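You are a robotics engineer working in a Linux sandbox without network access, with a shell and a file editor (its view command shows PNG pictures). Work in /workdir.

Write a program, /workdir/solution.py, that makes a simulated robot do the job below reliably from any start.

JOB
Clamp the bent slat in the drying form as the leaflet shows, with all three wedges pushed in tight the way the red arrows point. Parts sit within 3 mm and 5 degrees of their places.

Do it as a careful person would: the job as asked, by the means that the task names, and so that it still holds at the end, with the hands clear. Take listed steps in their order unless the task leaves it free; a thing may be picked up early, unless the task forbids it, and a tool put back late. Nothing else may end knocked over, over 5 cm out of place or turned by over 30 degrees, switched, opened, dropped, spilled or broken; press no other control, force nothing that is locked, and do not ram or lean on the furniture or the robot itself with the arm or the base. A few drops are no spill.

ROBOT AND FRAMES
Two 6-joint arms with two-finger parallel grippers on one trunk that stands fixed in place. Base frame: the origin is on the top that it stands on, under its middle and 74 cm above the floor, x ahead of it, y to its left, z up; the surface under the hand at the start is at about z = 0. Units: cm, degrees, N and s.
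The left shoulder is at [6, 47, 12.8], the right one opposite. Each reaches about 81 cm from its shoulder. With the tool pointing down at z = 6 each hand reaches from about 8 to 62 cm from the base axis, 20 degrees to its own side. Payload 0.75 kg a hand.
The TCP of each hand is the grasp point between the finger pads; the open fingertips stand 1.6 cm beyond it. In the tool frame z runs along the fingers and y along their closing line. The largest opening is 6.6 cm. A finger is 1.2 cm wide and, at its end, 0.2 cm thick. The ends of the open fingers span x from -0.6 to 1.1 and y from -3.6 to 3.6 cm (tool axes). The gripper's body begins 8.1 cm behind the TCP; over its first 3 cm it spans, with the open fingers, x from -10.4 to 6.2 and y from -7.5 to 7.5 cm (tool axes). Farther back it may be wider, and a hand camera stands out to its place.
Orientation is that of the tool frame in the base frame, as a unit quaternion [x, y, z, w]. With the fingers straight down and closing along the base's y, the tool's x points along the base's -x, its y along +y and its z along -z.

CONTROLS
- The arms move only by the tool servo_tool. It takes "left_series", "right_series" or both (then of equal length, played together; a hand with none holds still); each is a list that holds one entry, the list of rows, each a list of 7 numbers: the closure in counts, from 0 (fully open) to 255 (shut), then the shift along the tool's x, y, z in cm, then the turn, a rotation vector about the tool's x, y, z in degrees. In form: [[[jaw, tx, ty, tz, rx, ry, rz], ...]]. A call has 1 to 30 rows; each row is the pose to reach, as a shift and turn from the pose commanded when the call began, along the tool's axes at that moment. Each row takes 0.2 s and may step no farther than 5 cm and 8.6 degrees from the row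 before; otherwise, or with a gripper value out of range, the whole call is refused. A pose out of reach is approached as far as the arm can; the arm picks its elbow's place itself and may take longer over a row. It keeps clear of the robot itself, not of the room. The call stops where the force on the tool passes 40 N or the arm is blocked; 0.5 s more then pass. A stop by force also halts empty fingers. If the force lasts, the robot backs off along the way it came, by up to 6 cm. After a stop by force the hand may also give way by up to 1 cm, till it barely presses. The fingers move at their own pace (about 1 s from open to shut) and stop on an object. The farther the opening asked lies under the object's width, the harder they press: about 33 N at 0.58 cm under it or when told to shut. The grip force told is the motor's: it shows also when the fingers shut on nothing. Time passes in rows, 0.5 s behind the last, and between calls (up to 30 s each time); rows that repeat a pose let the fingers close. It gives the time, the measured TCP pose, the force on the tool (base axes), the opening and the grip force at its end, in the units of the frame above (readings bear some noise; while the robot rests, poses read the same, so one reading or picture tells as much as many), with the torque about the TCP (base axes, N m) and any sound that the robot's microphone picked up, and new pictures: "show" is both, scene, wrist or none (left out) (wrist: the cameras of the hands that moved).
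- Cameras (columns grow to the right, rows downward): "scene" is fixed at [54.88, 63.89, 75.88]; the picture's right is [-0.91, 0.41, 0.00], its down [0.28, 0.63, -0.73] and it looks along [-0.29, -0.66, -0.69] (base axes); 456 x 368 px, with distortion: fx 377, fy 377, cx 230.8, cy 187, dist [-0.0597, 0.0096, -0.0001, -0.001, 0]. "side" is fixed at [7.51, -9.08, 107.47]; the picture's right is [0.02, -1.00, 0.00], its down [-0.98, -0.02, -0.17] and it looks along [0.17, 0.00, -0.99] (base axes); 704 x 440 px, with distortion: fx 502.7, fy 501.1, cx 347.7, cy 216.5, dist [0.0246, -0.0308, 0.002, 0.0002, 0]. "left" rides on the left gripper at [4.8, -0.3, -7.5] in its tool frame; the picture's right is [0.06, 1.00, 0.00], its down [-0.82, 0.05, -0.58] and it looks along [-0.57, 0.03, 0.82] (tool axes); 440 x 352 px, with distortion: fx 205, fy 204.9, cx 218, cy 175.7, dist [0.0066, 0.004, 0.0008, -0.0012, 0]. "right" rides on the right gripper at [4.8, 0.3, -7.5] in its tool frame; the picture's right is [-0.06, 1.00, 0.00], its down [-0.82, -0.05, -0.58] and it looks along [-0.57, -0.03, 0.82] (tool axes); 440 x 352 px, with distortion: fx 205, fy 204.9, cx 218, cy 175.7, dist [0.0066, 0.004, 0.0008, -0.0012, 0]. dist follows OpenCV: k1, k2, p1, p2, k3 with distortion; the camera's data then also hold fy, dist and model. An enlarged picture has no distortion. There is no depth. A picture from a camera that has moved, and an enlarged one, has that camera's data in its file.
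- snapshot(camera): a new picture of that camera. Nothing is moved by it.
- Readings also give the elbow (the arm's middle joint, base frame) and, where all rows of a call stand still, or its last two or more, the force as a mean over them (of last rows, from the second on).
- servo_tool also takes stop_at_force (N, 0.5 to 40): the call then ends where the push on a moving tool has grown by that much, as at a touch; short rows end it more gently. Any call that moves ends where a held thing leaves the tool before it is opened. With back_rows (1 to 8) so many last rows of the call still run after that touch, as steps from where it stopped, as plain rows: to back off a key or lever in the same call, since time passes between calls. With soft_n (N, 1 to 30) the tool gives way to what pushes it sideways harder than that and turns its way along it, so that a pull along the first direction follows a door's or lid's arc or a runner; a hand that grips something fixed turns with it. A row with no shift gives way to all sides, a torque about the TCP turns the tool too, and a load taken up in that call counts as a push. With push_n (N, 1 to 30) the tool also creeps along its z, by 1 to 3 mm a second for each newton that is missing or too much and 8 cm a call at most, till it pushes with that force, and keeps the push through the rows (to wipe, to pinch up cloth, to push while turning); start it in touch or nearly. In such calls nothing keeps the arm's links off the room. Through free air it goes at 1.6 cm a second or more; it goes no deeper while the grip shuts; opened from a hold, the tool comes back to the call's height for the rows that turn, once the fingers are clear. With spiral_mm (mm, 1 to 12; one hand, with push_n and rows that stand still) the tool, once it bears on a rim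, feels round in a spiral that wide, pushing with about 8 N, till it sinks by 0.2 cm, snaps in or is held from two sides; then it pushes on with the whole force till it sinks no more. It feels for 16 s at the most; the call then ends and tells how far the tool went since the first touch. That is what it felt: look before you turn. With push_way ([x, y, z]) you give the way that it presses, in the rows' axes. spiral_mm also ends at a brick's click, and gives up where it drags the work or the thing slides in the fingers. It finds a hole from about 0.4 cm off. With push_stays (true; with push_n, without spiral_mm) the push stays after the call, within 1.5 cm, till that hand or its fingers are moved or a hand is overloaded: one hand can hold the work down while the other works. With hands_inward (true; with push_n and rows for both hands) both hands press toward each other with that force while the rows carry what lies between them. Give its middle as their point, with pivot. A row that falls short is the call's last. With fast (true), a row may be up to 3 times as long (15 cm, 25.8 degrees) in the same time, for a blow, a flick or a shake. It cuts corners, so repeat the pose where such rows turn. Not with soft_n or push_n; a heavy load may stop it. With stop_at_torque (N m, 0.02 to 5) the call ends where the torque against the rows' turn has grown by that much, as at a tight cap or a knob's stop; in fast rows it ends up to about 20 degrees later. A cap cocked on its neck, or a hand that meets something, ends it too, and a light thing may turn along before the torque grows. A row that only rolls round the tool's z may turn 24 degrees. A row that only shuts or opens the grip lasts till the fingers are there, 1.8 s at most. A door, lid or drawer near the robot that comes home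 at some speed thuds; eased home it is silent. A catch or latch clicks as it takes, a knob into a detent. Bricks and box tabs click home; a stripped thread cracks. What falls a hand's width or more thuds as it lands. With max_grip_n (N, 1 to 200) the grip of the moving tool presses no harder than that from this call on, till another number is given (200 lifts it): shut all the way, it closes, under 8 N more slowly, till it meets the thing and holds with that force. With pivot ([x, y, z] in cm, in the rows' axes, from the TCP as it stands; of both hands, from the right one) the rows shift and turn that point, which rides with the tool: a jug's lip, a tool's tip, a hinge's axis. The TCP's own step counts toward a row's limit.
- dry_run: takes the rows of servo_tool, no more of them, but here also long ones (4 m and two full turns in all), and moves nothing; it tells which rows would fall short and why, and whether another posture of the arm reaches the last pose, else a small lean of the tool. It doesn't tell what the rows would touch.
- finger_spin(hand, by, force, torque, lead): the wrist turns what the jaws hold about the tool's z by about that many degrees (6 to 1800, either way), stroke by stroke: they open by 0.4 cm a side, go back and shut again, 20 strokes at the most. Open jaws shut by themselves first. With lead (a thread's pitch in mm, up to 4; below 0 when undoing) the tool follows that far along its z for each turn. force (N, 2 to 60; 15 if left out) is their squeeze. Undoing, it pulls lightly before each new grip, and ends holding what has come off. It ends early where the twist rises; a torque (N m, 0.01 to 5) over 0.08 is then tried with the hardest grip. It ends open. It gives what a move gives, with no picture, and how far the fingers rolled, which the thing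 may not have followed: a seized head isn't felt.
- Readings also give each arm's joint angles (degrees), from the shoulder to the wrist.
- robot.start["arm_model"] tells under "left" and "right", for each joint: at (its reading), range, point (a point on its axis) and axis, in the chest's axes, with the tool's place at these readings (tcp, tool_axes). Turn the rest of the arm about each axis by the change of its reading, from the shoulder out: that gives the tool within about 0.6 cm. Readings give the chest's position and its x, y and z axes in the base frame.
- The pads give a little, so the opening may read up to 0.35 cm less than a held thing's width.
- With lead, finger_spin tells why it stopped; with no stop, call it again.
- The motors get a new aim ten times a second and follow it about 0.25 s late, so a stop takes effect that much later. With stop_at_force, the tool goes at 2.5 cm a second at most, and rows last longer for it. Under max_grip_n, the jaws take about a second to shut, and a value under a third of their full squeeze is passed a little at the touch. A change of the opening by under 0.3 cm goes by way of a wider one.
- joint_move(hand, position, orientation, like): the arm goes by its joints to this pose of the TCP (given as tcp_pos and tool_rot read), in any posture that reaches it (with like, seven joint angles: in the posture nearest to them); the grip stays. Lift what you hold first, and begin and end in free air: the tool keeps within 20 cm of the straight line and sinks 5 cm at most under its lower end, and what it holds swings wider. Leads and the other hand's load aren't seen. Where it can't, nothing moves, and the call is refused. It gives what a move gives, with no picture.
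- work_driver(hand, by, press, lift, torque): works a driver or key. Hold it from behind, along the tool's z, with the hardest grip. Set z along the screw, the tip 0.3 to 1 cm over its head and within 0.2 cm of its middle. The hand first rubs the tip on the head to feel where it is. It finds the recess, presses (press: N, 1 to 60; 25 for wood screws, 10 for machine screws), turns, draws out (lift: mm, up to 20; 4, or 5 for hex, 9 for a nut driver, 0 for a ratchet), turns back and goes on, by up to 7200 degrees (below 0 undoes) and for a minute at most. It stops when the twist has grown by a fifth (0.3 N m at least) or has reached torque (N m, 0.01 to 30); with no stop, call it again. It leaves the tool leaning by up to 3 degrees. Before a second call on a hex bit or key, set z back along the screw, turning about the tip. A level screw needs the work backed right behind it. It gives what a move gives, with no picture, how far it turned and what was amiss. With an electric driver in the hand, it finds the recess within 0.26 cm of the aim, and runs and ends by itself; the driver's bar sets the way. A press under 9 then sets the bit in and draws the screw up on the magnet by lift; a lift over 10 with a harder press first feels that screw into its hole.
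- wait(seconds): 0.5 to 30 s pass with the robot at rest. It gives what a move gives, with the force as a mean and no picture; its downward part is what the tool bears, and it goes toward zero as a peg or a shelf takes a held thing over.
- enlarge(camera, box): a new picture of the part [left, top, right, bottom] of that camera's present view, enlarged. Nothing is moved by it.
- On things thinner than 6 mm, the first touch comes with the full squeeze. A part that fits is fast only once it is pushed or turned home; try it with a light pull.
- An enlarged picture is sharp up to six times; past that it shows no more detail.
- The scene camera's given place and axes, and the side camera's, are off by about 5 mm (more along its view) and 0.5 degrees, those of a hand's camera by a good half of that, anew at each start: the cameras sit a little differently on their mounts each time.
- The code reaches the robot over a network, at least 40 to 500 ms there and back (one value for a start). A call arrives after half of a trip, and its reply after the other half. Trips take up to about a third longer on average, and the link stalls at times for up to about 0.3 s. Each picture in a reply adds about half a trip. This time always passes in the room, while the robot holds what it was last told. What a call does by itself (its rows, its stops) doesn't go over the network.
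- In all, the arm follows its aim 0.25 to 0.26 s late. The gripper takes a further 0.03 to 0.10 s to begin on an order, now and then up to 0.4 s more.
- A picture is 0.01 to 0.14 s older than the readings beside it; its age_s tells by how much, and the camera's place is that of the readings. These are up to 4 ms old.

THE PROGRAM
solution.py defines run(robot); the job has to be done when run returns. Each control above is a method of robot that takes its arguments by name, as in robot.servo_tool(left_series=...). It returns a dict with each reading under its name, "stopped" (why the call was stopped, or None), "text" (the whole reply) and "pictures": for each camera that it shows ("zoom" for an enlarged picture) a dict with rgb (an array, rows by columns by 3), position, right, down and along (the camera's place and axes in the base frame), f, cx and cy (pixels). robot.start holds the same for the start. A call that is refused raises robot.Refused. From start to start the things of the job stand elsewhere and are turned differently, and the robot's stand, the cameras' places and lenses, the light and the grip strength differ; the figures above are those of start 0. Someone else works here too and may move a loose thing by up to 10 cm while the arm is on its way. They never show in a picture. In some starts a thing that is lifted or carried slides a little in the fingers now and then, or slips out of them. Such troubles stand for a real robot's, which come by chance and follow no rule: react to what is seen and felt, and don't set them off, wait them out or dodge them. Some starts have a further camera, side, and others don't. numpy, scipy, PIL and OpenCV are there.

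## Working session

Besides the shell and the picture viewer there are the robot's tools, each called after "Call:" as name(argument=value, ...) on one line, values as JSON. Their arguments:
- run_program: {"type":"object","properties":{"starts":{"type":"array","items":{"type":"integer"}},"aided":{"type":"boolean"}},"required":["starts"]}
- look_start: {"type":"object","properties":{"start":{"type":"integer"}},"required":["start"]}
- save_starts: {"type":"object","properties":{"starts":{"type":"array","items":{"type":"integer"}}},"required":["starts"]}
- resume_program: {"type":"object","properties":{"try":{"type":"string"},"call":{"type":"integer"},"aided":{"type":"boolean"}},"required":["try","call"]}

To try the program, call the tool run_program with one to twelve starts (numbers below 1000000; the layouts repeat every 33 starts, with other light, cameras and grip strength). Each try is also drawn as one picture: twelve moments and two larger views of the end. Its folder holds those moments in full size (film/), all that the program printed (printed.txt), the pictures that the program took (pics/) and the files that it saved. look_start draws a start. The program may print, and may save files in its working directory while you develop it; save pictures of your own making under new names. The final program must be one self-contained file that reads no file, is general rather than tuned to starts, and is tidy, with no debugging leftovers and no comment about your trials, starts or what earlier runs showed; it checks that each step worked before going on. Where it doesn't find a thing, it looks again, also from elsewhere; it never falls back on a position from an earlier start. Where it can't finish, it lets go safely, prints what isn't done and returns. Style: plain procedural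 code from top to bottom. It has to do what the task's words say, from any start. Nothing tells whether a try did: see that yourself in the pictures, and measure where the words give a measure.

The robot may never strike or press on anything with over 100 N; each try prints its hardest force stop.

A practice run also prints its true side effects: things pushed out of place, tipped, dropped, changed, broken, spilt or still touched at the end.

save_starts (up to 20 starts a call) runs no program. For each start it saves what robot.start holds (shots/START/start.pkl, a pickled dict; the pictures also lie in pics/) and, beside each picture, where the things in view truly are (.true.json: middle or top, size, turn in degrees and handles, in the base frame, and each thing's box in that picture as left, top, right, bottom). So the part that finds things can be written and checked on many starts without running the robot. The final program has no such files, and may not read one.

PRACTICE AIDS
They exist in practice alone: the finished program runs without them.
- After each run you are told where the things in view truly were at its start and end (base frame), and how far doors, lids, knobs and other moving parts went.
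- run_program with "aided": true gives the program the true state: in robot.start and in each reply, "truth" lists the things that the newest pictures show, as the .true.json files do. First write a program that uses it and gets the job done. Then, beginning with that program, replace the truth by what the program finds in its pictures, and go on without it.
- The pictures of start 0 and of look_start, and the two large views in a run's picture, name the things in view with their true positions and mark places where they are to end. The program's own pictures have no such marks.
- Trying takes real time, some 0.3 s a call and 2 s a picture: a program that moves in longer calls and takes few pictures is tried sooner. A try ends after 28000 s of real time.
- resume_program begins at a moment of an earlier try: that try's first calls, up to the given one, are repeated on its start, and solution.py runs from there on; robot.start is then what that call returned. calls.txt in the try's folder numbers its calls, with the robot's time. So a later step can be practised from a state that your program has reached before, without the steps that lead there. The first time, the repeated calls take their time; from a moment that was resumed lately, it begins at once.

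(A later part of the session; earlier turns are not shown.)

Call:
run_program(starts=[111,112,113,114,115,116,117,118,119,120,121])

```text
start 111: the program ran to its end; ended at 873 s after 604 calls; force stops 0; side effects: none; picture: runs/052_start111/film.png
truly, at the start (base frame, cm): bent slat middle [26.2, 26.6, 2.6], turned 172.0 degrees; curved clamping block middle [42.1, 42.8, 1.5], turned -21.0 degrees; bench dog middle [39.1, -38.5, 3.8], turned 155.0 degrees; wedge middle [22.9, -32.2, 2.1], turned 10.0 degrees; bench dog middle [51.4, -32.7, 3.8], turned 52.0 degrees; wedge middle [23.6, -16.9, 2.1], turned -125.0 degrees; bench dog middle [21.0, 4.4, 3.8], turned -159.0 degrees; wedge middle [53.4, -43.1, 2.1], turned 108.0 degrees; dog stand middle [35.0, -25.0, 1.3], turned -90.0 degrees; leaflet middle [58.8, -4.2, 13.3], turned -95.0 degrees
truly, at the end (base frame, cm): bent slat middle [36.5, -1.7, 5.4], turned -90.0 degrees; curved clamping block middle [35.0, -1.5, 4.3], turned -90.0 degrees; bench dog middle [29.3, -1.2, 4.6], turned 123.0 degrees; wedge middle [31.4, -1.3, 4.9], turned -96.0 degrees; bench dog middle [31.0, -12.4, 4.6], turned -54.0 degrees; wedge middle [33.0, -11.9, 4.9], turned -78.0 degrees; bench dog middle [31.1, 9.9, 4.6], turned -14.0 degrees; wedge middle [33.1, 9.2, 4.9], turned -114.0 degrees; dog stand middle [35.0, -25.0, 1.3], turned -90.0 degrees; wide splat middle [31.2, 64.7, 1.0], turned -1.0 degrees; narrow slat middle [22.5, 64.7, 1.0], turned 2.0 degrees; narrow slat middle [39.7, 64.7, 1.0], turned -3.0 degrees; peg stand middle [47.0, 66.5, 0.9], turned -90.0 degrees
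the slat is clamped

start 112: the program ran to its end; ended at 773 s after 558 calls; force stops 0; side effects: none; picture: runs/052_start112/film.png
truly, at the start (base frame, cm): bent slat middle [18.9, 3.2, 2.6], turned -93.0 degrees; curved clamping block middle [31.8, 34.6, 1.5], turned -177.0 degrees; bench dog middle [47.8, -25.4, 3.8], turned 175.0 degrees; wedge middle [10.7, -25.8, 2.1], turned -136.0 degrees; bench dog middle [19.1, -14.7, 3.8], turned -177.0 degrees; wedge middle [30.8, -38.8, 2.1], turned 131.0 degrees; bench dog middle [14.0, -35.5, 3.8], turned 119.0 degrees; wedge middle [52.7, -31.1, 2.1], turned 80.0 degrees; round peg middle [47.0, 64.0, 2.3], turned -90.0 degrees; narrow slat middle [39.7, 64.7, 1.0], turned -3.0 degrees; wide splat middle [31.2, 64.7, 1.0], turned -1.0 degrees; peg stand middle [47.0, 66.5, 0.9], turned -90.0 degrees; round peg middle [47.0, 69.0, 2.3], turned -90.0 degrees; dog stand middle [35.0, -25.0, 1.3], turned -90.0 degrees; narrow slat middle [22.5, 64.7, 1.0], turned 2.0 degrees
truly, at the end (base frame, cm): bent slat middle [36.5, -1.4, 5.4], turned -90.0 degrees; curved clamping block middle [35.0, -1.6, 4.3], turned -90.0 degrees; bench dog middle [31.1, 10.0, 4.6], turned 140.0 degrees; wedge middle [31.4, -1.3, 4.9], turned -95.0 degrees; bench dog middle [29.3, -1.3, 4.6], turned 52.0 degrees; wedge middle [33.1, 9.2, 4.9], turned -113.0 degrees; bench dog middle [31.0, -12.5, 4.6], turned -164.0 degrees; wedge middle [33.0, -11.9, 4.9], turned -77.0 degrees; dog stand middle [35.0, -25.0, 1.3], turned -90.0 degrees; wide splat middle [31.2, 64.7, 1.0], turned -1.0 degrees; narrow slat middle [22.5, 64.7, 1.0], turned 2.0 degrees; narrow slat middle [39.7, 64.7, 1.0], turned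 -3.0 degrees; peg stand middle [47.0, 66.5, 0.9], turned -90.0 degrees
the slat is clamped

start 113: the program ran to its end; ended at 908 s after 636 calls; force stops 0; side effects: none; picture: runs/052_start113/film.png
truly, at the start (base frame, cm): bent slat middle [28.9, 15.8, 2.6], turned 173.0 degrees; curved clamping block middle [31.2, 33.9, 1.5], turned -32.0 degrees; bench dog middle [12.9, -22.7, 3.8], turned -29.0 degrees; wedge middle [32.6, -40.1, 2.1], turned 14.0 degrees; bench dog middle [39.3, -38.1, 3.8], turned -102.0 degrees; wedge middle [1.9, -15.7, 2.1], turned 48.0 degrees; bench dog middle [14.2, -11.8, 3.8], turned 120.0 degrees; wedge middle [10.9, -31.8, 2.1], turned 33.0 degrees; round peg middle [42.0, 59.0, 2.3], turned -90.0 degrees; dog stand middle [30.0, -30.0, 1.3], turned -90.0 degrees; narrow slat middle [34.7, 59.7, 1.0], turned -3.0 degrees; peg stand middle [42.0, 61.5, 0.9], turned -90.0 degrees; round peg middle [42.0, 64.0, 2.3], turned -90.0 degrees; wide splat middle [26.2, 59.7, 1.0], turned -1.0 degrees; narrow slat middle [17.5, 59.7, 1.0], turned 2.0 degrees; leaflet middle [54.8, -16.7, 13.3], turned -84.0 degrees
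truly, at the end (base frame, cm): bent slat middle [31.5, -6.5, 5.4], turned -90.0 degrees; curved clamping block middle [30.0, -6.3, 4.3], turned -90.0 degrees; bench dog middle [26.0, -17.4, 4.6], turned 37.0 degrees; wedge middle [28.0, -16.8, 4.9], turned -78.0 degrees; bench dog middle [26.1, 4.9, 4.6], turned -170.0 degrees; wedge middle [28.1, 4.2, 4.9], turned -114.0 degrees; bench dog middle [24.3, -6.2, 4.6], turned 178.0 degrees; wedge middle [26.4, -6.3, 4.9], turned -96.0 degrees; dog stand middle [30.0, -30.0, 1.3], turned -90.0 degrees; wide splat middle [26.2, 59.7, 1.0], turned -1.0 degrees; narrow slat middle [34.7, 59.7, 1.0], turned -3.0 degrees; round peg middle [42.0, 59.0, 2.3], turned -90.0 degrees; narrow slat middle [17.5, 59.7, 1.0], turned 2.0 degrees; peg stand middle [42.0, 61.5, 0.9], turned -90.0 degrees; leaflet middle [54.8, -16.7, 13.3], turned -84.0 degrees
the slat is clamped

start 114: the program ran to its end; ended at 1103 s after 656 calls; force stops 0; side effects: none; picture: runs/052_start114/film.png
truly, at the start (base frame, cm): bent slat middle [43.9, 13.6, 2.6], turned -67.0 degrees; curved clamping block middle [29.5, 34.8, 1.5], turned 179.0 degrees; bench dog middle [39.5, -45.6, 3.8], turned -143.0 degrees; wedge middle [22.5, -27.4, 2.1], turned -157.0 degrees; bench dog middle [28.5, -46.0, 3.8], turned -24.0 degrees; wedge middle [48.0, -25.1, 2.1], turned 110.0 degrees; bench dog middle [47.5, -14.7, 3.8], turned 138.0 degrees; wedge middle [30.7, -53.1, 2.1], turned -43.0 degrees; dog stand middle [35.0, -35.0, 1.3], turned -90.0 degrees; round peg middle [47.0, 54.0, 2.3], turned -90.0 degrees; narrow slat middle [39.7, 54.7, 1.0], turned -3.0 degrees; round peg middle [47.0, 59.0, 2.3], turned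 -90.0 degrees; wide splat middle [31.2, 54.7, 1.0], turned -1.0 degrees; peg stand middle [47.0, 56.5, 0.9], turned -90.0 degrees; narrow slat middle [22.5, 54.7, 1.0], turned 2.0 degrees; leaflet middle [62.7, -11.5, 13.3], turned -90.0 degrees
truly, at the end (base frame, cm): bent slat middle [36.5, -11.5, 5.4], turned -90.0 degrees; curved clamping block middle [35.0, -11.6, 4.3], turned -90.0 degrees; bench dog middle [29.3, -11.2, 4.6], turned 129.0 degrees; wedge middle [33.1, -0.8, 4.9], turned -114.0 degrees; bench dog middle [31.1, -0.1, 4.6], turned -56.0 degrees; wedge middle [33.0, -21.9, 4.9], turned -78.0 degrees; bench dog middle [31.0, -22.5, 4.6], turned 100.0 degrees; wedge middle [31.4, -11.3, 4.9], turned -95.0 degrees; dog stand middle [35.0, -35.0, 1.3], turned -90.0 degrees; wide splat middle [31.2, 54.7, 1.0], turned -1.0 degrees; narrow slat middle [22.5, 54.7, 1.0], turned 2.0 degrees; narrow slat middle [39.7, 54.7, 1.0], turned -3.0 degrees; round peg middle [47.0, 54.0, 2.3], turned -90.0 degrees; peg stand middle [47.0, 56.5, 0.9], turned -90.0 degrees; round peg middle [47.0, 59.0, 2.3], turned -90.0 degrees
trouble: the slat isn't seen at its place
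the slat is clamped

start 115: the program ran to its end; ended at 885 s after 662 calls; force stops 0; side effects: none; picture: runs/052_start115/film.png
truly, at the start (base frame, cm): bent slat middle [25.4, 15.2, 2.6], turned -166.0 degrees; curved clamping block middle [27.7, 30.8, 1.5], turned -19.0 degrees; bench dog middle [20.9, -50.5, 3.8], turned 88.0 degrees; wedge middle [55.4, -39.3, 2.1], turned 2.0 degrees; bench dog middle [34.3, -32.5, 1.2], turned 84.0 degrees; wedge middle [30.5, -46.2, 2.1], turned -97.0 degrees; bench dog middle [49.6, -32.0, 3.8], turned 41.0 degrees; wedge middle [9.2, -29.0, 2.1], turned -68.0 degrees; dog stand middle [35.4, -35.9, 1.3], turned -98.0 degrees; round peg middle [47.0, 54.0, 2.3], turned -90.0 degrees; narrow slat middle [39.7, 54.7, 1.0], turned -3.0 degrees; wide splat middle [31.2, 54.7, 1.0], turned -1.0 degrees; round peg middle [47.0, 59.0, 2.3], turned -90.0 degrees; peg stand middle [47.0, 56.5, 0.9], turned -90.0 degrees; narrow slat middle [22.5, 54.7, 1.0], turned 2.0 degrees; leaflet middle [62.7, -11.5, 13.3], turned -90.0 degrees
truly, at the end (base frame, cm): bent slat middle [36.5, -11.3, 5.4], turned -90.0 degrees; curved clamping block middle [35.0, -11.5, 4.3], turned -90.0 degrees; bench dog middle [29.3, -11.2, 4.6], turned 121.0 degrees; wedge middle [33.0, -21.9, 4.9], turned -78.0 degrees; bench dog middle [30.9, -22.4, 4.6], turned 146.0 degrees; wedge middle [33.1, -0.8, 4.9], turned -114.0 degrees; bench dog middle [31.1, -0.1, 4.6], turned 34.0 degrees; wedge middle [31.4, -11.3, 4.9], turned -96.0 degrees; dog stand middle [35.4, -35.9, 1.3], turned -98.0 degrees; wide splat middle [31.2, 54.7, 1.0], turned -1.0 degrees; narrow slat middle [22.5, 54.7, 1.0], turned 2.0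 degrees; narrow slat middle [39.7, 54.7, 1.0], turned -3.0 degrees; round peg middle [47.0, 54.0, 2.3], turned -90.0 degrees; peg stand middle [47.0, 56.5, 0.9], turned -90.0 degrees; round peg middle [47.0, 59.0, 2.3], turned -90.0 degrees
the slat is clamped

start 116: the program ran to its end; ended at 845 s after 622 calls; force stops 0; side effects: none; picture: runs/052_start116/film.png
truly, at the start (base frame, cm): bent slat middle [30.4, 24.6, 2.6], turned 10.0 degrees; curved clamping block middle [40.1, 41.7, 1.5], turned -178.0 degrees; bench dog middle [19.9, -9.6, 3.8], turned 14.0 degrees; wedge middle [21.2, -39.5, 2.1], turned -84.0 degrees; bench dog middle [48.3, -31.1, 3.8], turned 36.0 degrees; wedge middle [57.0, -32.9, 2.1], turned -31.0 degrees; bench dog middle [38.7, -35.1, 3.8], turned -75.0 degrees; wedge middle [27.3, -37.2, 2.1], turned 64.0 degrees; dog stand middle [35.0, -25.0, 1.3], turned -90.0 degrees; leaflet middle [59.7, 3.8, 13.3], turned -95.0 degrees
truly, at the end (base frame, cm): bent slat middle [36.5, -1.3, 5.4], turned -90.0 degrees; curved clamping block middle [35.0, -1.4, 4.3], turned -90.0 degrees; bench dog middle [31.1, 10.0, 4.6], turned 102.0 degrees; wedge middle [33.0, -11.8, 4.9], turned -78.0 degrees; bench dog middle [31.0, -12.4, 4.6], turned -59.0 degrees; wedge middle [31.4, -1.3, 4.9], turned -96.0 degrees; bench dog middle [29.3, -1.2, 4.6], turned -128.0 degrees; wedge middle [33.1, 9.3, 4.9], turned -114.0 degrees; dog stand middle [35.0, -25.0, 1.3], turned -90.0 degrees; wide splat middle [31.2, 64.7, 1.0], turned -1.0 degrees; narrow slat middle [22.5, 64.7, 1.0], turned 2.0 degrees; narrow slat middle [39.7, 64.7, 1.0], turned -3.0 degrees; peg stand middle [47.0, 66.5, 0.9], turned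 -90.0 degrees; round peg middle [47.0, 69.0, 2.3], turned -90.0 degrees
the slat is clamped

start 117: the program ran to its end; ended at 1015 s after 718 calls; force stops 0; side effects: none; picture: runs/052_start117/film.png
truly, at the start (base frame, cm): bent slat middle [33.6, 18.9, 2.6], turned -168.0 degrees; curved clamping block middle [42.9, 36.3, 1.5], turned -176.0 degrees; bench dog middle [32.0, -42.7, 3.8], turned -153.0 degrees; wedge middle [8.9, -23.7, 2.1], turned -80.0 degrees; bench dog middle [49.4, -38.6, 3.8], turned -152.0 degrees; wedge middle [20.0, -15.4, 2.1], turned 38.0 degrees; bench dog middle [46.2, -31.6, 3.8], turned 108.0 degrees; wedge middle [51.4, -29.2, 2.1], turned 86.0 degrees; dog stand middle [35.0, -25.0, 1.3], turned -90.0 degrees; leaflet middle [60.8, -2.5, 13.3], turned -93.0 degrees
truly, at the end (base frame, cm): bent slat middle [36.5, -1.4, 5.4], turned -90.0 degrees; curved clamping block middle [35.0, -1.7, 4.3], turned -90.0 degrees; bench dog middle [29.3, -1.2, 4.6], turned 124.0 degrees; wedge middle [33.1, 9.2, 4.9], turned -114.0 degrees; bench dog middle [31.1, 9.9, 4.6], turned -169.0 degrees; wedge middle [31.4, -1.4, 4.9], turned -95.0 degrees; bench dog middle [31.0, -12.5, 4.6], turned -168.0 degrees; wedge middle [33.0, -11.9, 4.9], turned -78.0 degrees; dog stand middle [35.0, -25.0, 1.3], turned -90.0 degrees; wide splat middle [31.2, 64.7, 1.0], turned -1.0 degrees; narrow slat middle [22.5, 64.7, 1.0], turned 2.0 degrees; narrow slat middle [39.7, 64.7, 1.0], turned -3.0 degrees; peg stand middle [47.0, 66.5, 0.9], turned -90.0 degrees
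the slat is clamped

start 118: the program ran to its end; ended at 978 s after 745 calls; force stops 0; side effects: none; picture: runs/052_start118/film.png
truly, at the start (base frame, cm): bent slat middle [25.5, 25.5, 2.6], turned -180.0 degrees; curved clamping block middle [50.9, 42.6, 1.5], turned -22.0 degrees; bench dog middle [46.7, -37.4, 3.8], turned 8.0 degrees; wedge middle [42.5, -41.3, 2.1], turned -90.0 degrees; bench dog middle [47.6, 1.7, 3.8], turned -172.0 degrees; wedge middle [25.1, -42.1, 2.1], turned 165.0 degrees; bench dog middle [52.9, -30.7, 3.8], turned 70.0 degrees; wedge middle [18.1, -27.4, 2.1], turned 32.0 degrees; dog stand middle [35.0, -25.0, 1.3], turned -90.0 degrees; leaflet middle [62.7, -1.5, 13.3], turned -90.0 degrees
truly, at the end (base frame, cm): bent slat middle [36.5, -1.3, 5.4], turned -90.0 degrees; curved clamping block middle [35.0, -1.5, 4.3], turned -90.0 degrees; bench dog middle [29.3, -1.2, 4.6], turned -37.0 degrees; wedge middle [33.0, -11.9, 4.9], turned -78.0 degrees; bench dog middle [31.1, 9.9, 4.6], turned -125.0 degrees; wedge middle [33.1, 9.2, 4.9], turned -114.0 degrees; bench dog middle [31.0, -12.4, 4.6], turned 32.0 degrees; wedge middle [31.4, -1.2, 4.9], turned -96.0 degrees; dog stand middle [35.0, -25.0, 1.3], turned -90.0 degrees; wide splat middle [31.2, 64.7, 1.0], turned -1.0 degrees; narrow slat middle [22.5, 64.7, 1.0], turned 2.0 degrees; narrow slat middle [39.7, 64.7, 1.0], turned -3.0 degrees; peg stand middle [47.0, 66.5, 0.9], turned -90.0 degrees
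trouble: the right arm was stopped on its way: stopped in row 12 (right hand): the held thing left the tool; the commanded pose is now the measured one
the slat is clamped

start 119: the program ran to its end; ended at 1006 s after 730 calls; force stops 0; side effects: none; picture: runs/052_start119/film.png
truly, at the start (base frame, cm): bent slat middle [24.1, 18.9, 2.6], turned -171.0 degrees; curved clamping block middle [40.3, 33.4, 1.5], turned -6.0 degrees; bench dog middle [14.3, 8.3, 1.2], turned -110.0 degrees; wedge middle [31.6, -42.4, 2.1], turned -29.0 degrees; bench dog middle [19.8, 4.8, 1.2], turned 96.0 degrees; wedge middle [17.8, -8.6, 2.1], turned 89.0 degrees; bench dog middle [30.5, -22.3, 3.3], turned -38.0 degrees; wedge middle [55.0, -35.8, 2.1], turned 138.0 degrees; dog stand middle [35.0, -25.0, 1.3], turned -90.0 degrees; leaflet middle [56.4, -3.7, 13.3], turned -93.0 degrees
truly, at the end (base frame, cm): bent slat middle [36.5, -1.6, 5.4], turned -90.0 degrees; curved clamping block middle [35.0, -1.6, 4.3], turned -90.0 degrees; bench dog middle [29.3, -1.2, 4.6], turned 71.0 degrees; wedge middle [31.4, -1.3, 4.9], turned -95.0 degrees; bench dog middle [31.0, -12.5, 4.6], turned -79.0 degrees; wedge middle [33.1, 9.3, 4.9], turned -114.0 degrees; bench dog middle [31.1, 10.0, 4.6], turned 102.0 degrees; wedge middle [33.0, -11.8, 4.9], turned -78.0 degrees; dog stand middle [35.0, -25.0, 1.3], turned -90.0 degrees; wide splat middle [31.2, 64.7, 1.0], turned -1.0 degrees; narrow slat middle [22.5, 64.7, 1.0], turned 2.0 degrees; narrow slat middle [39.7, 64.7, 1.0], turned -3.0 degrees; peg stand middle [47.0, 66.5, 0.9], turned -90.0 degrees
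trouble: need at least one array to concatenate
the slat is clamped

start 120: the program ran to its end; ended at 987 s after 643 calls; force stops 0; side effects: none; picture: runs/052_start120/film.png
truly, at the start (base frame, cm): bent slat middle [23.4, 26.3, 2.6], turned -165.0 degrees; curved clamping block middle [34.9, 37.0, 1.5], turned -179.0 degrees; bench dog middle [39.4, -14.4, 3.8], turned -161.0 degrees; wedge middle [32.3, -44.1, 2.1], turned 55.0 degrees; bench dog middle [8.8, -8.0, 3.8], turned -73.0 degrees; wedge middle [3.3, -19.4, 2.1], turned 109.0 degrees; bench dog middle [18.4, -40.9, 3.8], turned 117.0 degrees; wedge middle [37.8, -33.6, 2.1], turned 113.0 degrees; leaflet middle [52.7, -1.5, 13.3], turned -90.0 degrees; dog stand middle [25.0, -25.0, 1.3], turned -90.0 degrees
truly, at the end (base frame, cm): bent slat middle [26.5, -1.7, 5.4], turned -90.0 degrees; curved clamping block middle [25.0, -1.3, 4.3], turned -90.0 degrees; bench dog middle [21.1, 10.0, 4.6], turned -168.0 degrees; wedge middle [21.4, -1.3, 4.9], turned -96.0 degrees; bench dog middle [20.9, -12.4, 4.6], turned 102.0 degrees; wedge middle [23.0, -11.8, 4.9], turned -78.0 degrees; bench dog middle [19.3, -1.2, 4.6], turned -53.0 degrees; wedge middle [23.1, 9.2, 4.9], turned -114.0 degrees; dog stand middle [25.0, -25.0, 1.3], turned -90.0 degrees; narrow slat middle [29.7, 64.7, 1.0], turned -3.0 degrees; wide splat middle [21.2, 64.7, 1.0], turned -1.0 degrees; peg stand middle [37.0, 66.5, 0.9], turned -90.0 degrees; narrow slat middle [12.5, 64.7, 1.0], turned 2.0 degrees
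the slat is clamped

start 121: the program ran to its end; ended at 918 s after 644 calls; force stops 0; side effects: none; picture: runs/052_start121/film.png
truly, at the start (base frame, cm): bent slat middle [48.7, 5.8, 2.6], turned -93.0 degrees; curved clamping block middle [43.4, 31.5, 1.5], turned -9.0 degrees; bench dog middle [43.4, -32.3, 3.8], turned -90.0 degrees; wedge middle [11.4, -14.7, 2.1], turned 140.0 degrees; bench dog middle [33.4, -37.4, 3.8], turned 53.0 degrees; wedge middle [55.5, -36.3, 2.1], turned 162.0 degrees; bench dog middle [15.5, -22.0, 3.8], turned -1.0 degrees; wedge middle [18.4, -40.7, 2.1], turned 93.0 degrees; narrow slat middle [39.7, 64.7, 1.0], turned -3.0 degrees; wide splat middle [31.2, 64.7, 1.0], turned -1.0 degrees; peg stand middle [47.0, 66.5, 0.9], turned -90.0 degrees; round peg middle [47.0, 69.0, 2.3], turned -90.0 degrees; dog stand middle [35.0, -25.0, 1.3], turned -90.0 degrees
truly, at the end (base frame, cm): bent slat middle [36.5, -1.5, 5.4], turned -90.0 degrees; curved clamping block middle [35.0, -1.4, 4.3], turned -90.0 degrees; bench dog middle [31.1, 10.0, 4.6], turned -148.0 degrees; wedge middle [31.4, -1.3, 4.9], turned -96.0 degrees; bench dog middle [31.0, -12.5, 4.6], turned -45.0 degrees; wedge middle [33.1, 9.2, 4.9], turned -114.0 degrees; bench dog middle [29.3, -1.2, 4.6], turned 100.0 degrees; wedge middle [33.0, -11.9, 4.9], turned -78.0 degrees; dog stand middle [35.0, -25.0, 1.3], turned -90.0 degrees; wide splat middle [31.2, 64.7, 1.0], turned -1.0 degrees; narrow slat middle [39.7, 64.7, 1.0], turned -3.0 degrees; peg stand middle [47.0, 66.5, 0.9], turned -90.0 degrees
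the slat is clamped
```

```bash
cd /workdir; grep -n -E "concatenate|vstack|hstack" solution.py; sed -n '1,/^def look(/p' src/30_views.py; sed -n '/^SHAPES/,$p' src/10_geometry.py; awk '$2>90 && $2<330' runs/052_start114/calls.txt | awk '$4!="servo_tool"{printf "%s:%s:%s ", $1,$2,substr($4,1,2)}'; ls runs/052_start114/pics/*.png | sed -n 20,44p | xargs -n1 basename | tr '\n' ' '
```

```text
216:    return {"solids": solids, "edges": np.vstack(edges)}
681:    return np.concatenate(parts).reshape(pixels.shape[:-1] + image.shape[2:])
802:            return np.concatenate([(project(view, apply(place(trial, view), match["points"])) * match["across"]).sum(1)
805:        trust, noise = (np.concatenate([match[key] for _, match, _ in matches]) for key in ("trust", "noise"))
806:        soft = np.concatenate([np.full(len(match["at"]), 0.25 * pixels) for _, match, pixels in matches])
1725:    return [look_closely(view, np.vstack([corners_of(thing) for thing in things])) or view]
2002:    kind, corners = things[0]["kind"], np.vstack([corners_of(thing) for thing in things])


# ---------------------------------------------------------------- pictures
# A view holds a picture's features (log brightness, red over green, green over blue) and where it was taken.
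# Its drift is how far the arm, by its readings, takes the form to be from where the calibration has it.

def project(view, points):
    """Pixels of points given in the camera's frame."""
    return points[..., :2] / np.maximum(points[..., 2:], 0.3) * view["focal"] + view["centre"]


def sample(image, pixels, border=cv2.BORDER_CONSTANT):
    grid = pixels.astype(np.float32).reshape(-1, pixels.shape[-2], 2)
    parts = [cv2.remap(image, grid[k:k + 30000], None, cv2.INTER_LINEAR, borderMode=border)
             for k in range(0, len(grid), 30000)]
    return np.concatenate(parts).reshape(pixels.shape[:-1] + image.shape[2:])


def camera_pose(view, calibration=None):
    calibration = WORLD["calibration"] if calibration is None else calibration
    camera = view["camera"] @ twist(calibration[MOUNT[view["hand"]]])
    return inv(view["drift"]) @ correction(view["hand"], view["joints"], calibration) @ camera


def tool_in_camera(view, calibration):
    return inv(view["camera"] @ twist(calibration[MOUNT[view["hand"]]])) @ view["tool"]


def finger_mask(view):
    """Where the hand's own fingers hide the scene."""
    mask = np.zeros(view["features"].shape[:2], np.uint8)
    half, seen_from = view["opening"] / 2, tool_in_camera(view, WORLD["calibration"])
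    tip = [[x, half + y, FINGERTIP[2]] for x in (-0.12, 0.86) for y in (0, 0.15)]
    knee = [[-1.9, half + 0.45, -3.4], [-2.8, half + 2.3, -3.4], [1.9, half + 0.45, -3.4], [1.9, half + 2.3, -3.4]]
    root = [[x, half + y, z] for x, z in ((-2.8, -7.5), (2.3, -3.2), (2.3, -5.6)) for y in (0.45, 2.6)]
    for side, corners in itertools.product((1, -1), (tip + knee, knee + root)):
        pixels = project(view, apply(seen_from, np.array(corners) * [1, side, 1]))
        cv2.fillConvexPoly(mask, cv2.convexHull(np.int32(pixels)), 255)
    size = 2 * int(view["focal"][0] * 0.012 + 2) + 1
    return cv2.dilate(mask, np.ones((size, size), np.uint8))


def make_view(hand, picture, reply):
    rgb, focal = picture["rgb"], np.array([picture["f"], picture.get("fy", picture["f"])])
    matrix = np.array([[focal[0], 0, picture["cx"]], [0, focal[1], picture["cy"]], [0, 0, 1]])
    maps = cv2.initUndistortRectifyMap(matrix, np.array(picture.get("dist", np.zeros(5)), float), None, matrix,
                                       rgb.shape[1::-1], cv2.CV_32FC1)
    rgb = cv2.remap(rgb.astype(np.float32), *maps, cv2.INTER_LINEAR, borderMode=cv2.BORDER_REPLICATE)
    log = np.log(cv2.GaussianBlur(rgb, (0, 0), 0.7) + 6)
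    axes = Rotation.from_matrix(np.c_[picture["right"], picture["down"], picture["along"]]).as_matrix()
    view = {"hand": hand, "focal": focal, "centre": matrix[:2, 2], "camera": pose(axes, picture["position"]),
            "tool": read_pose(hand, reply), "joints": inverse(hand, read_pose(hand, reply)),
            "opening": reply[hand + "_grip_width"], "drift": np.eye(4), "glare": rgb[..., 0] > 246,
            "features": np.dstack([log.mean(2), log[..., 0] - log[..., 1], log[..., 1] - log[..., 2]])}
    view["mask"] = finger_mask(view)
    return view


def look(hand):
SHAPES = {
    "form": form_shape(),
    "leaflet": leaflet_shape(),
    "slat": band_shape(SLAT_RADII, SLAT_HEIGHT, SLAT_CROWN),
    "block": band_shape(BLOCK_RADII, BLOCK_HEIGHT, 0),
    "dog": dog_shape(),
    "wedge": prism_shape(WEDGE_OUTLINE, WEDGE_HEIGHT, 0.9, 0.3),
    "stand": prism_shape(rectangle(-8.5, 8.5, -1.8, 1.8), 2.6, 1.3, 0.5),
}


def cross_2d(a, b):
    return a[..., 0] * b[..., 1] - a[..., 1] * b[..., 0]


def first_hit(thing, origin, rays):
    """How far along each ray, in lengths of that ray, the thing is met."""
    local = inv(thing["pose"])
    origin, all_rays = apply(local, origin), rays @ local[:3, :3].T + 1e-9
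    nearest = np.full(len(rays), np.inf)
    for outline, bottom, top in SHAPES[thing["kind"]]["solids"]:
        box = (np.array([[*outline.min(0), bottom], [*outline.max(0), top]]) - origin)[:, None] / all_rays
        near = np.maximum(box.min(0).max(1), 0) < box.max(0).min(1)
        if not near.any():
            continue
        rays = all_rays[near]
        sides, corners = np.roll(outline, -1, 0) - outline, outline - origin[:2]
        across = cross_2d(rays[:, None], sides) + 1e-12
        far, along = cross_2d(corners, sides) / across, cross_2d(corners, rays[:, None]) / across
        crossing, z = (along >= 0) & (along < 1), origin[2] + far * rays[:, 2:]
        hit = np.where(crossing & (far > 0) & (z > bottom) & (z < top), far, np.inf).min(1)
        for level in (bottom, top):
            reach = (level - origin[2]) / rays[:, 2]
            inside = (crossing & (far > reach[:, None])).sum(1) % 2 == 1
            hit = np.where(inside & (reach > 0), np.minimum(hit, reach), hit)
        nearest[near] = np.minimum(nearest[near], hit)
    return nearest


def distance_to(thing, points, within=7.0):
    """Signed distance of points from a thing, told up to about the distance within."""
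    points = apply(inv(thing["pose"]), points)
    nearest = np.full(len(points), within)
    for outline, bottom, top in SHAPES[thing["kind"]]["solids"]:
        near = ((points > np.r_[outline.min(0), bottom] - within)
                & (points < np.r_[outline.max(0), top] + within)).all(1)
        if near.any():
            sides, offsets = np.roll(outline, -1, 0) - outline, points[near, None, :2] - outline
            along = np.clip((offsets * sides).sum(2) / (sides * sides).sum(1), 0, 1)
            flat = norm(offsets - along[..., None] * sides, axis=2).min(1)
            spans = (offsets[..., 1] >= 0) != (offsets[..., 1] >= sides[:, 1])
            inside = (spans & (cross_2d(sides, offsets) * sides[:, 1] > 0)).sum(1) % 2 == 1
            flat, high = np.where(inside, -flat, flat), np.maximum(bottom - points[near, 2], points[near, 2] - top)
            gap = np.hypot(np.maximum(flat, 0), np.maximum(high, 0)) + np.minimum(np.maximum(flat, high), 0)
            nearest[near] = np.minimum(nearest[near], gap)
    return nearest
47:99.8:sn 50:104.2:sn 63:123.5:sn 76:149.9:sn 79:155.0:sn 82:160.3:sn 86:171.8:sn 88:174.8:jo 90:177.3:sn 93:185.5:sn 97:198.6:sn 100:203.0:sn 113:221.0:sn 125:244.5:sn 128:249.6:sn 153:289.5:sn 156:297.6:jo 158:301.6:sn 161:305.9:sn 173:325.0:sn 049_left.png 052_left.png 054_left.png 057_left.png 061_left.png 065_left.png 081_left.png 097_right.png 100_right.png 104_right.png 109_right.png 113_right.png 117_right.png 122_right.png 126_right.png 140_right.png 154_right.png 157_right.png 185_right.png 191_left.png 194_left.png 207_left.png 223_right.png 226_right.png 248_right.png 
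```

View /workdir/runs/052_start114/film.png

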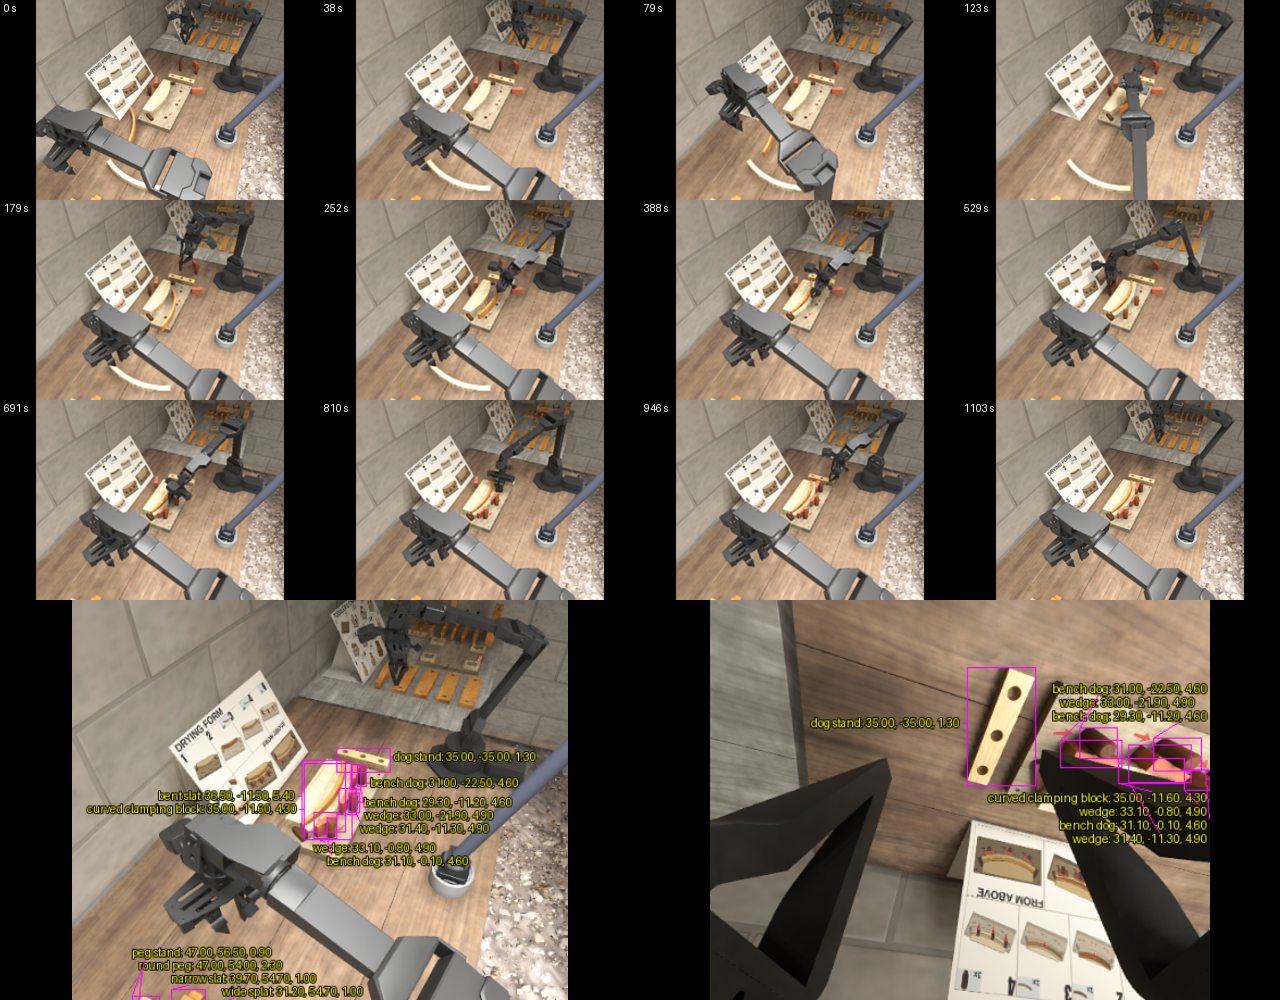

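```bash
cd /workdir && md5sum solution.py solution_final_c.py && wc -l solution.py src/*.py && ls runs | tail -15
```

```text
201a410cbfde294bfb9ef67fcd5379dc  solution.py
201a410cbfde294bfb9ef67fcd5379dc  solution_final_c.py
  2229 solution.py
   287 src/10_geometry.py
   378 src/20_arm.py
   261 src/30_views.py
   361 src/40_finding.py
   314 src/50_planning.py
   344 src/60_handling.py
   284 src/90_run.py
  4458 total
050_start0
050_start107
050_start12
051_start110
052_start111
052_start112
052_start113
052_start114
052_start115
052_start116
052_start117
052_start118
052_start119
052_start120
052_start121
```

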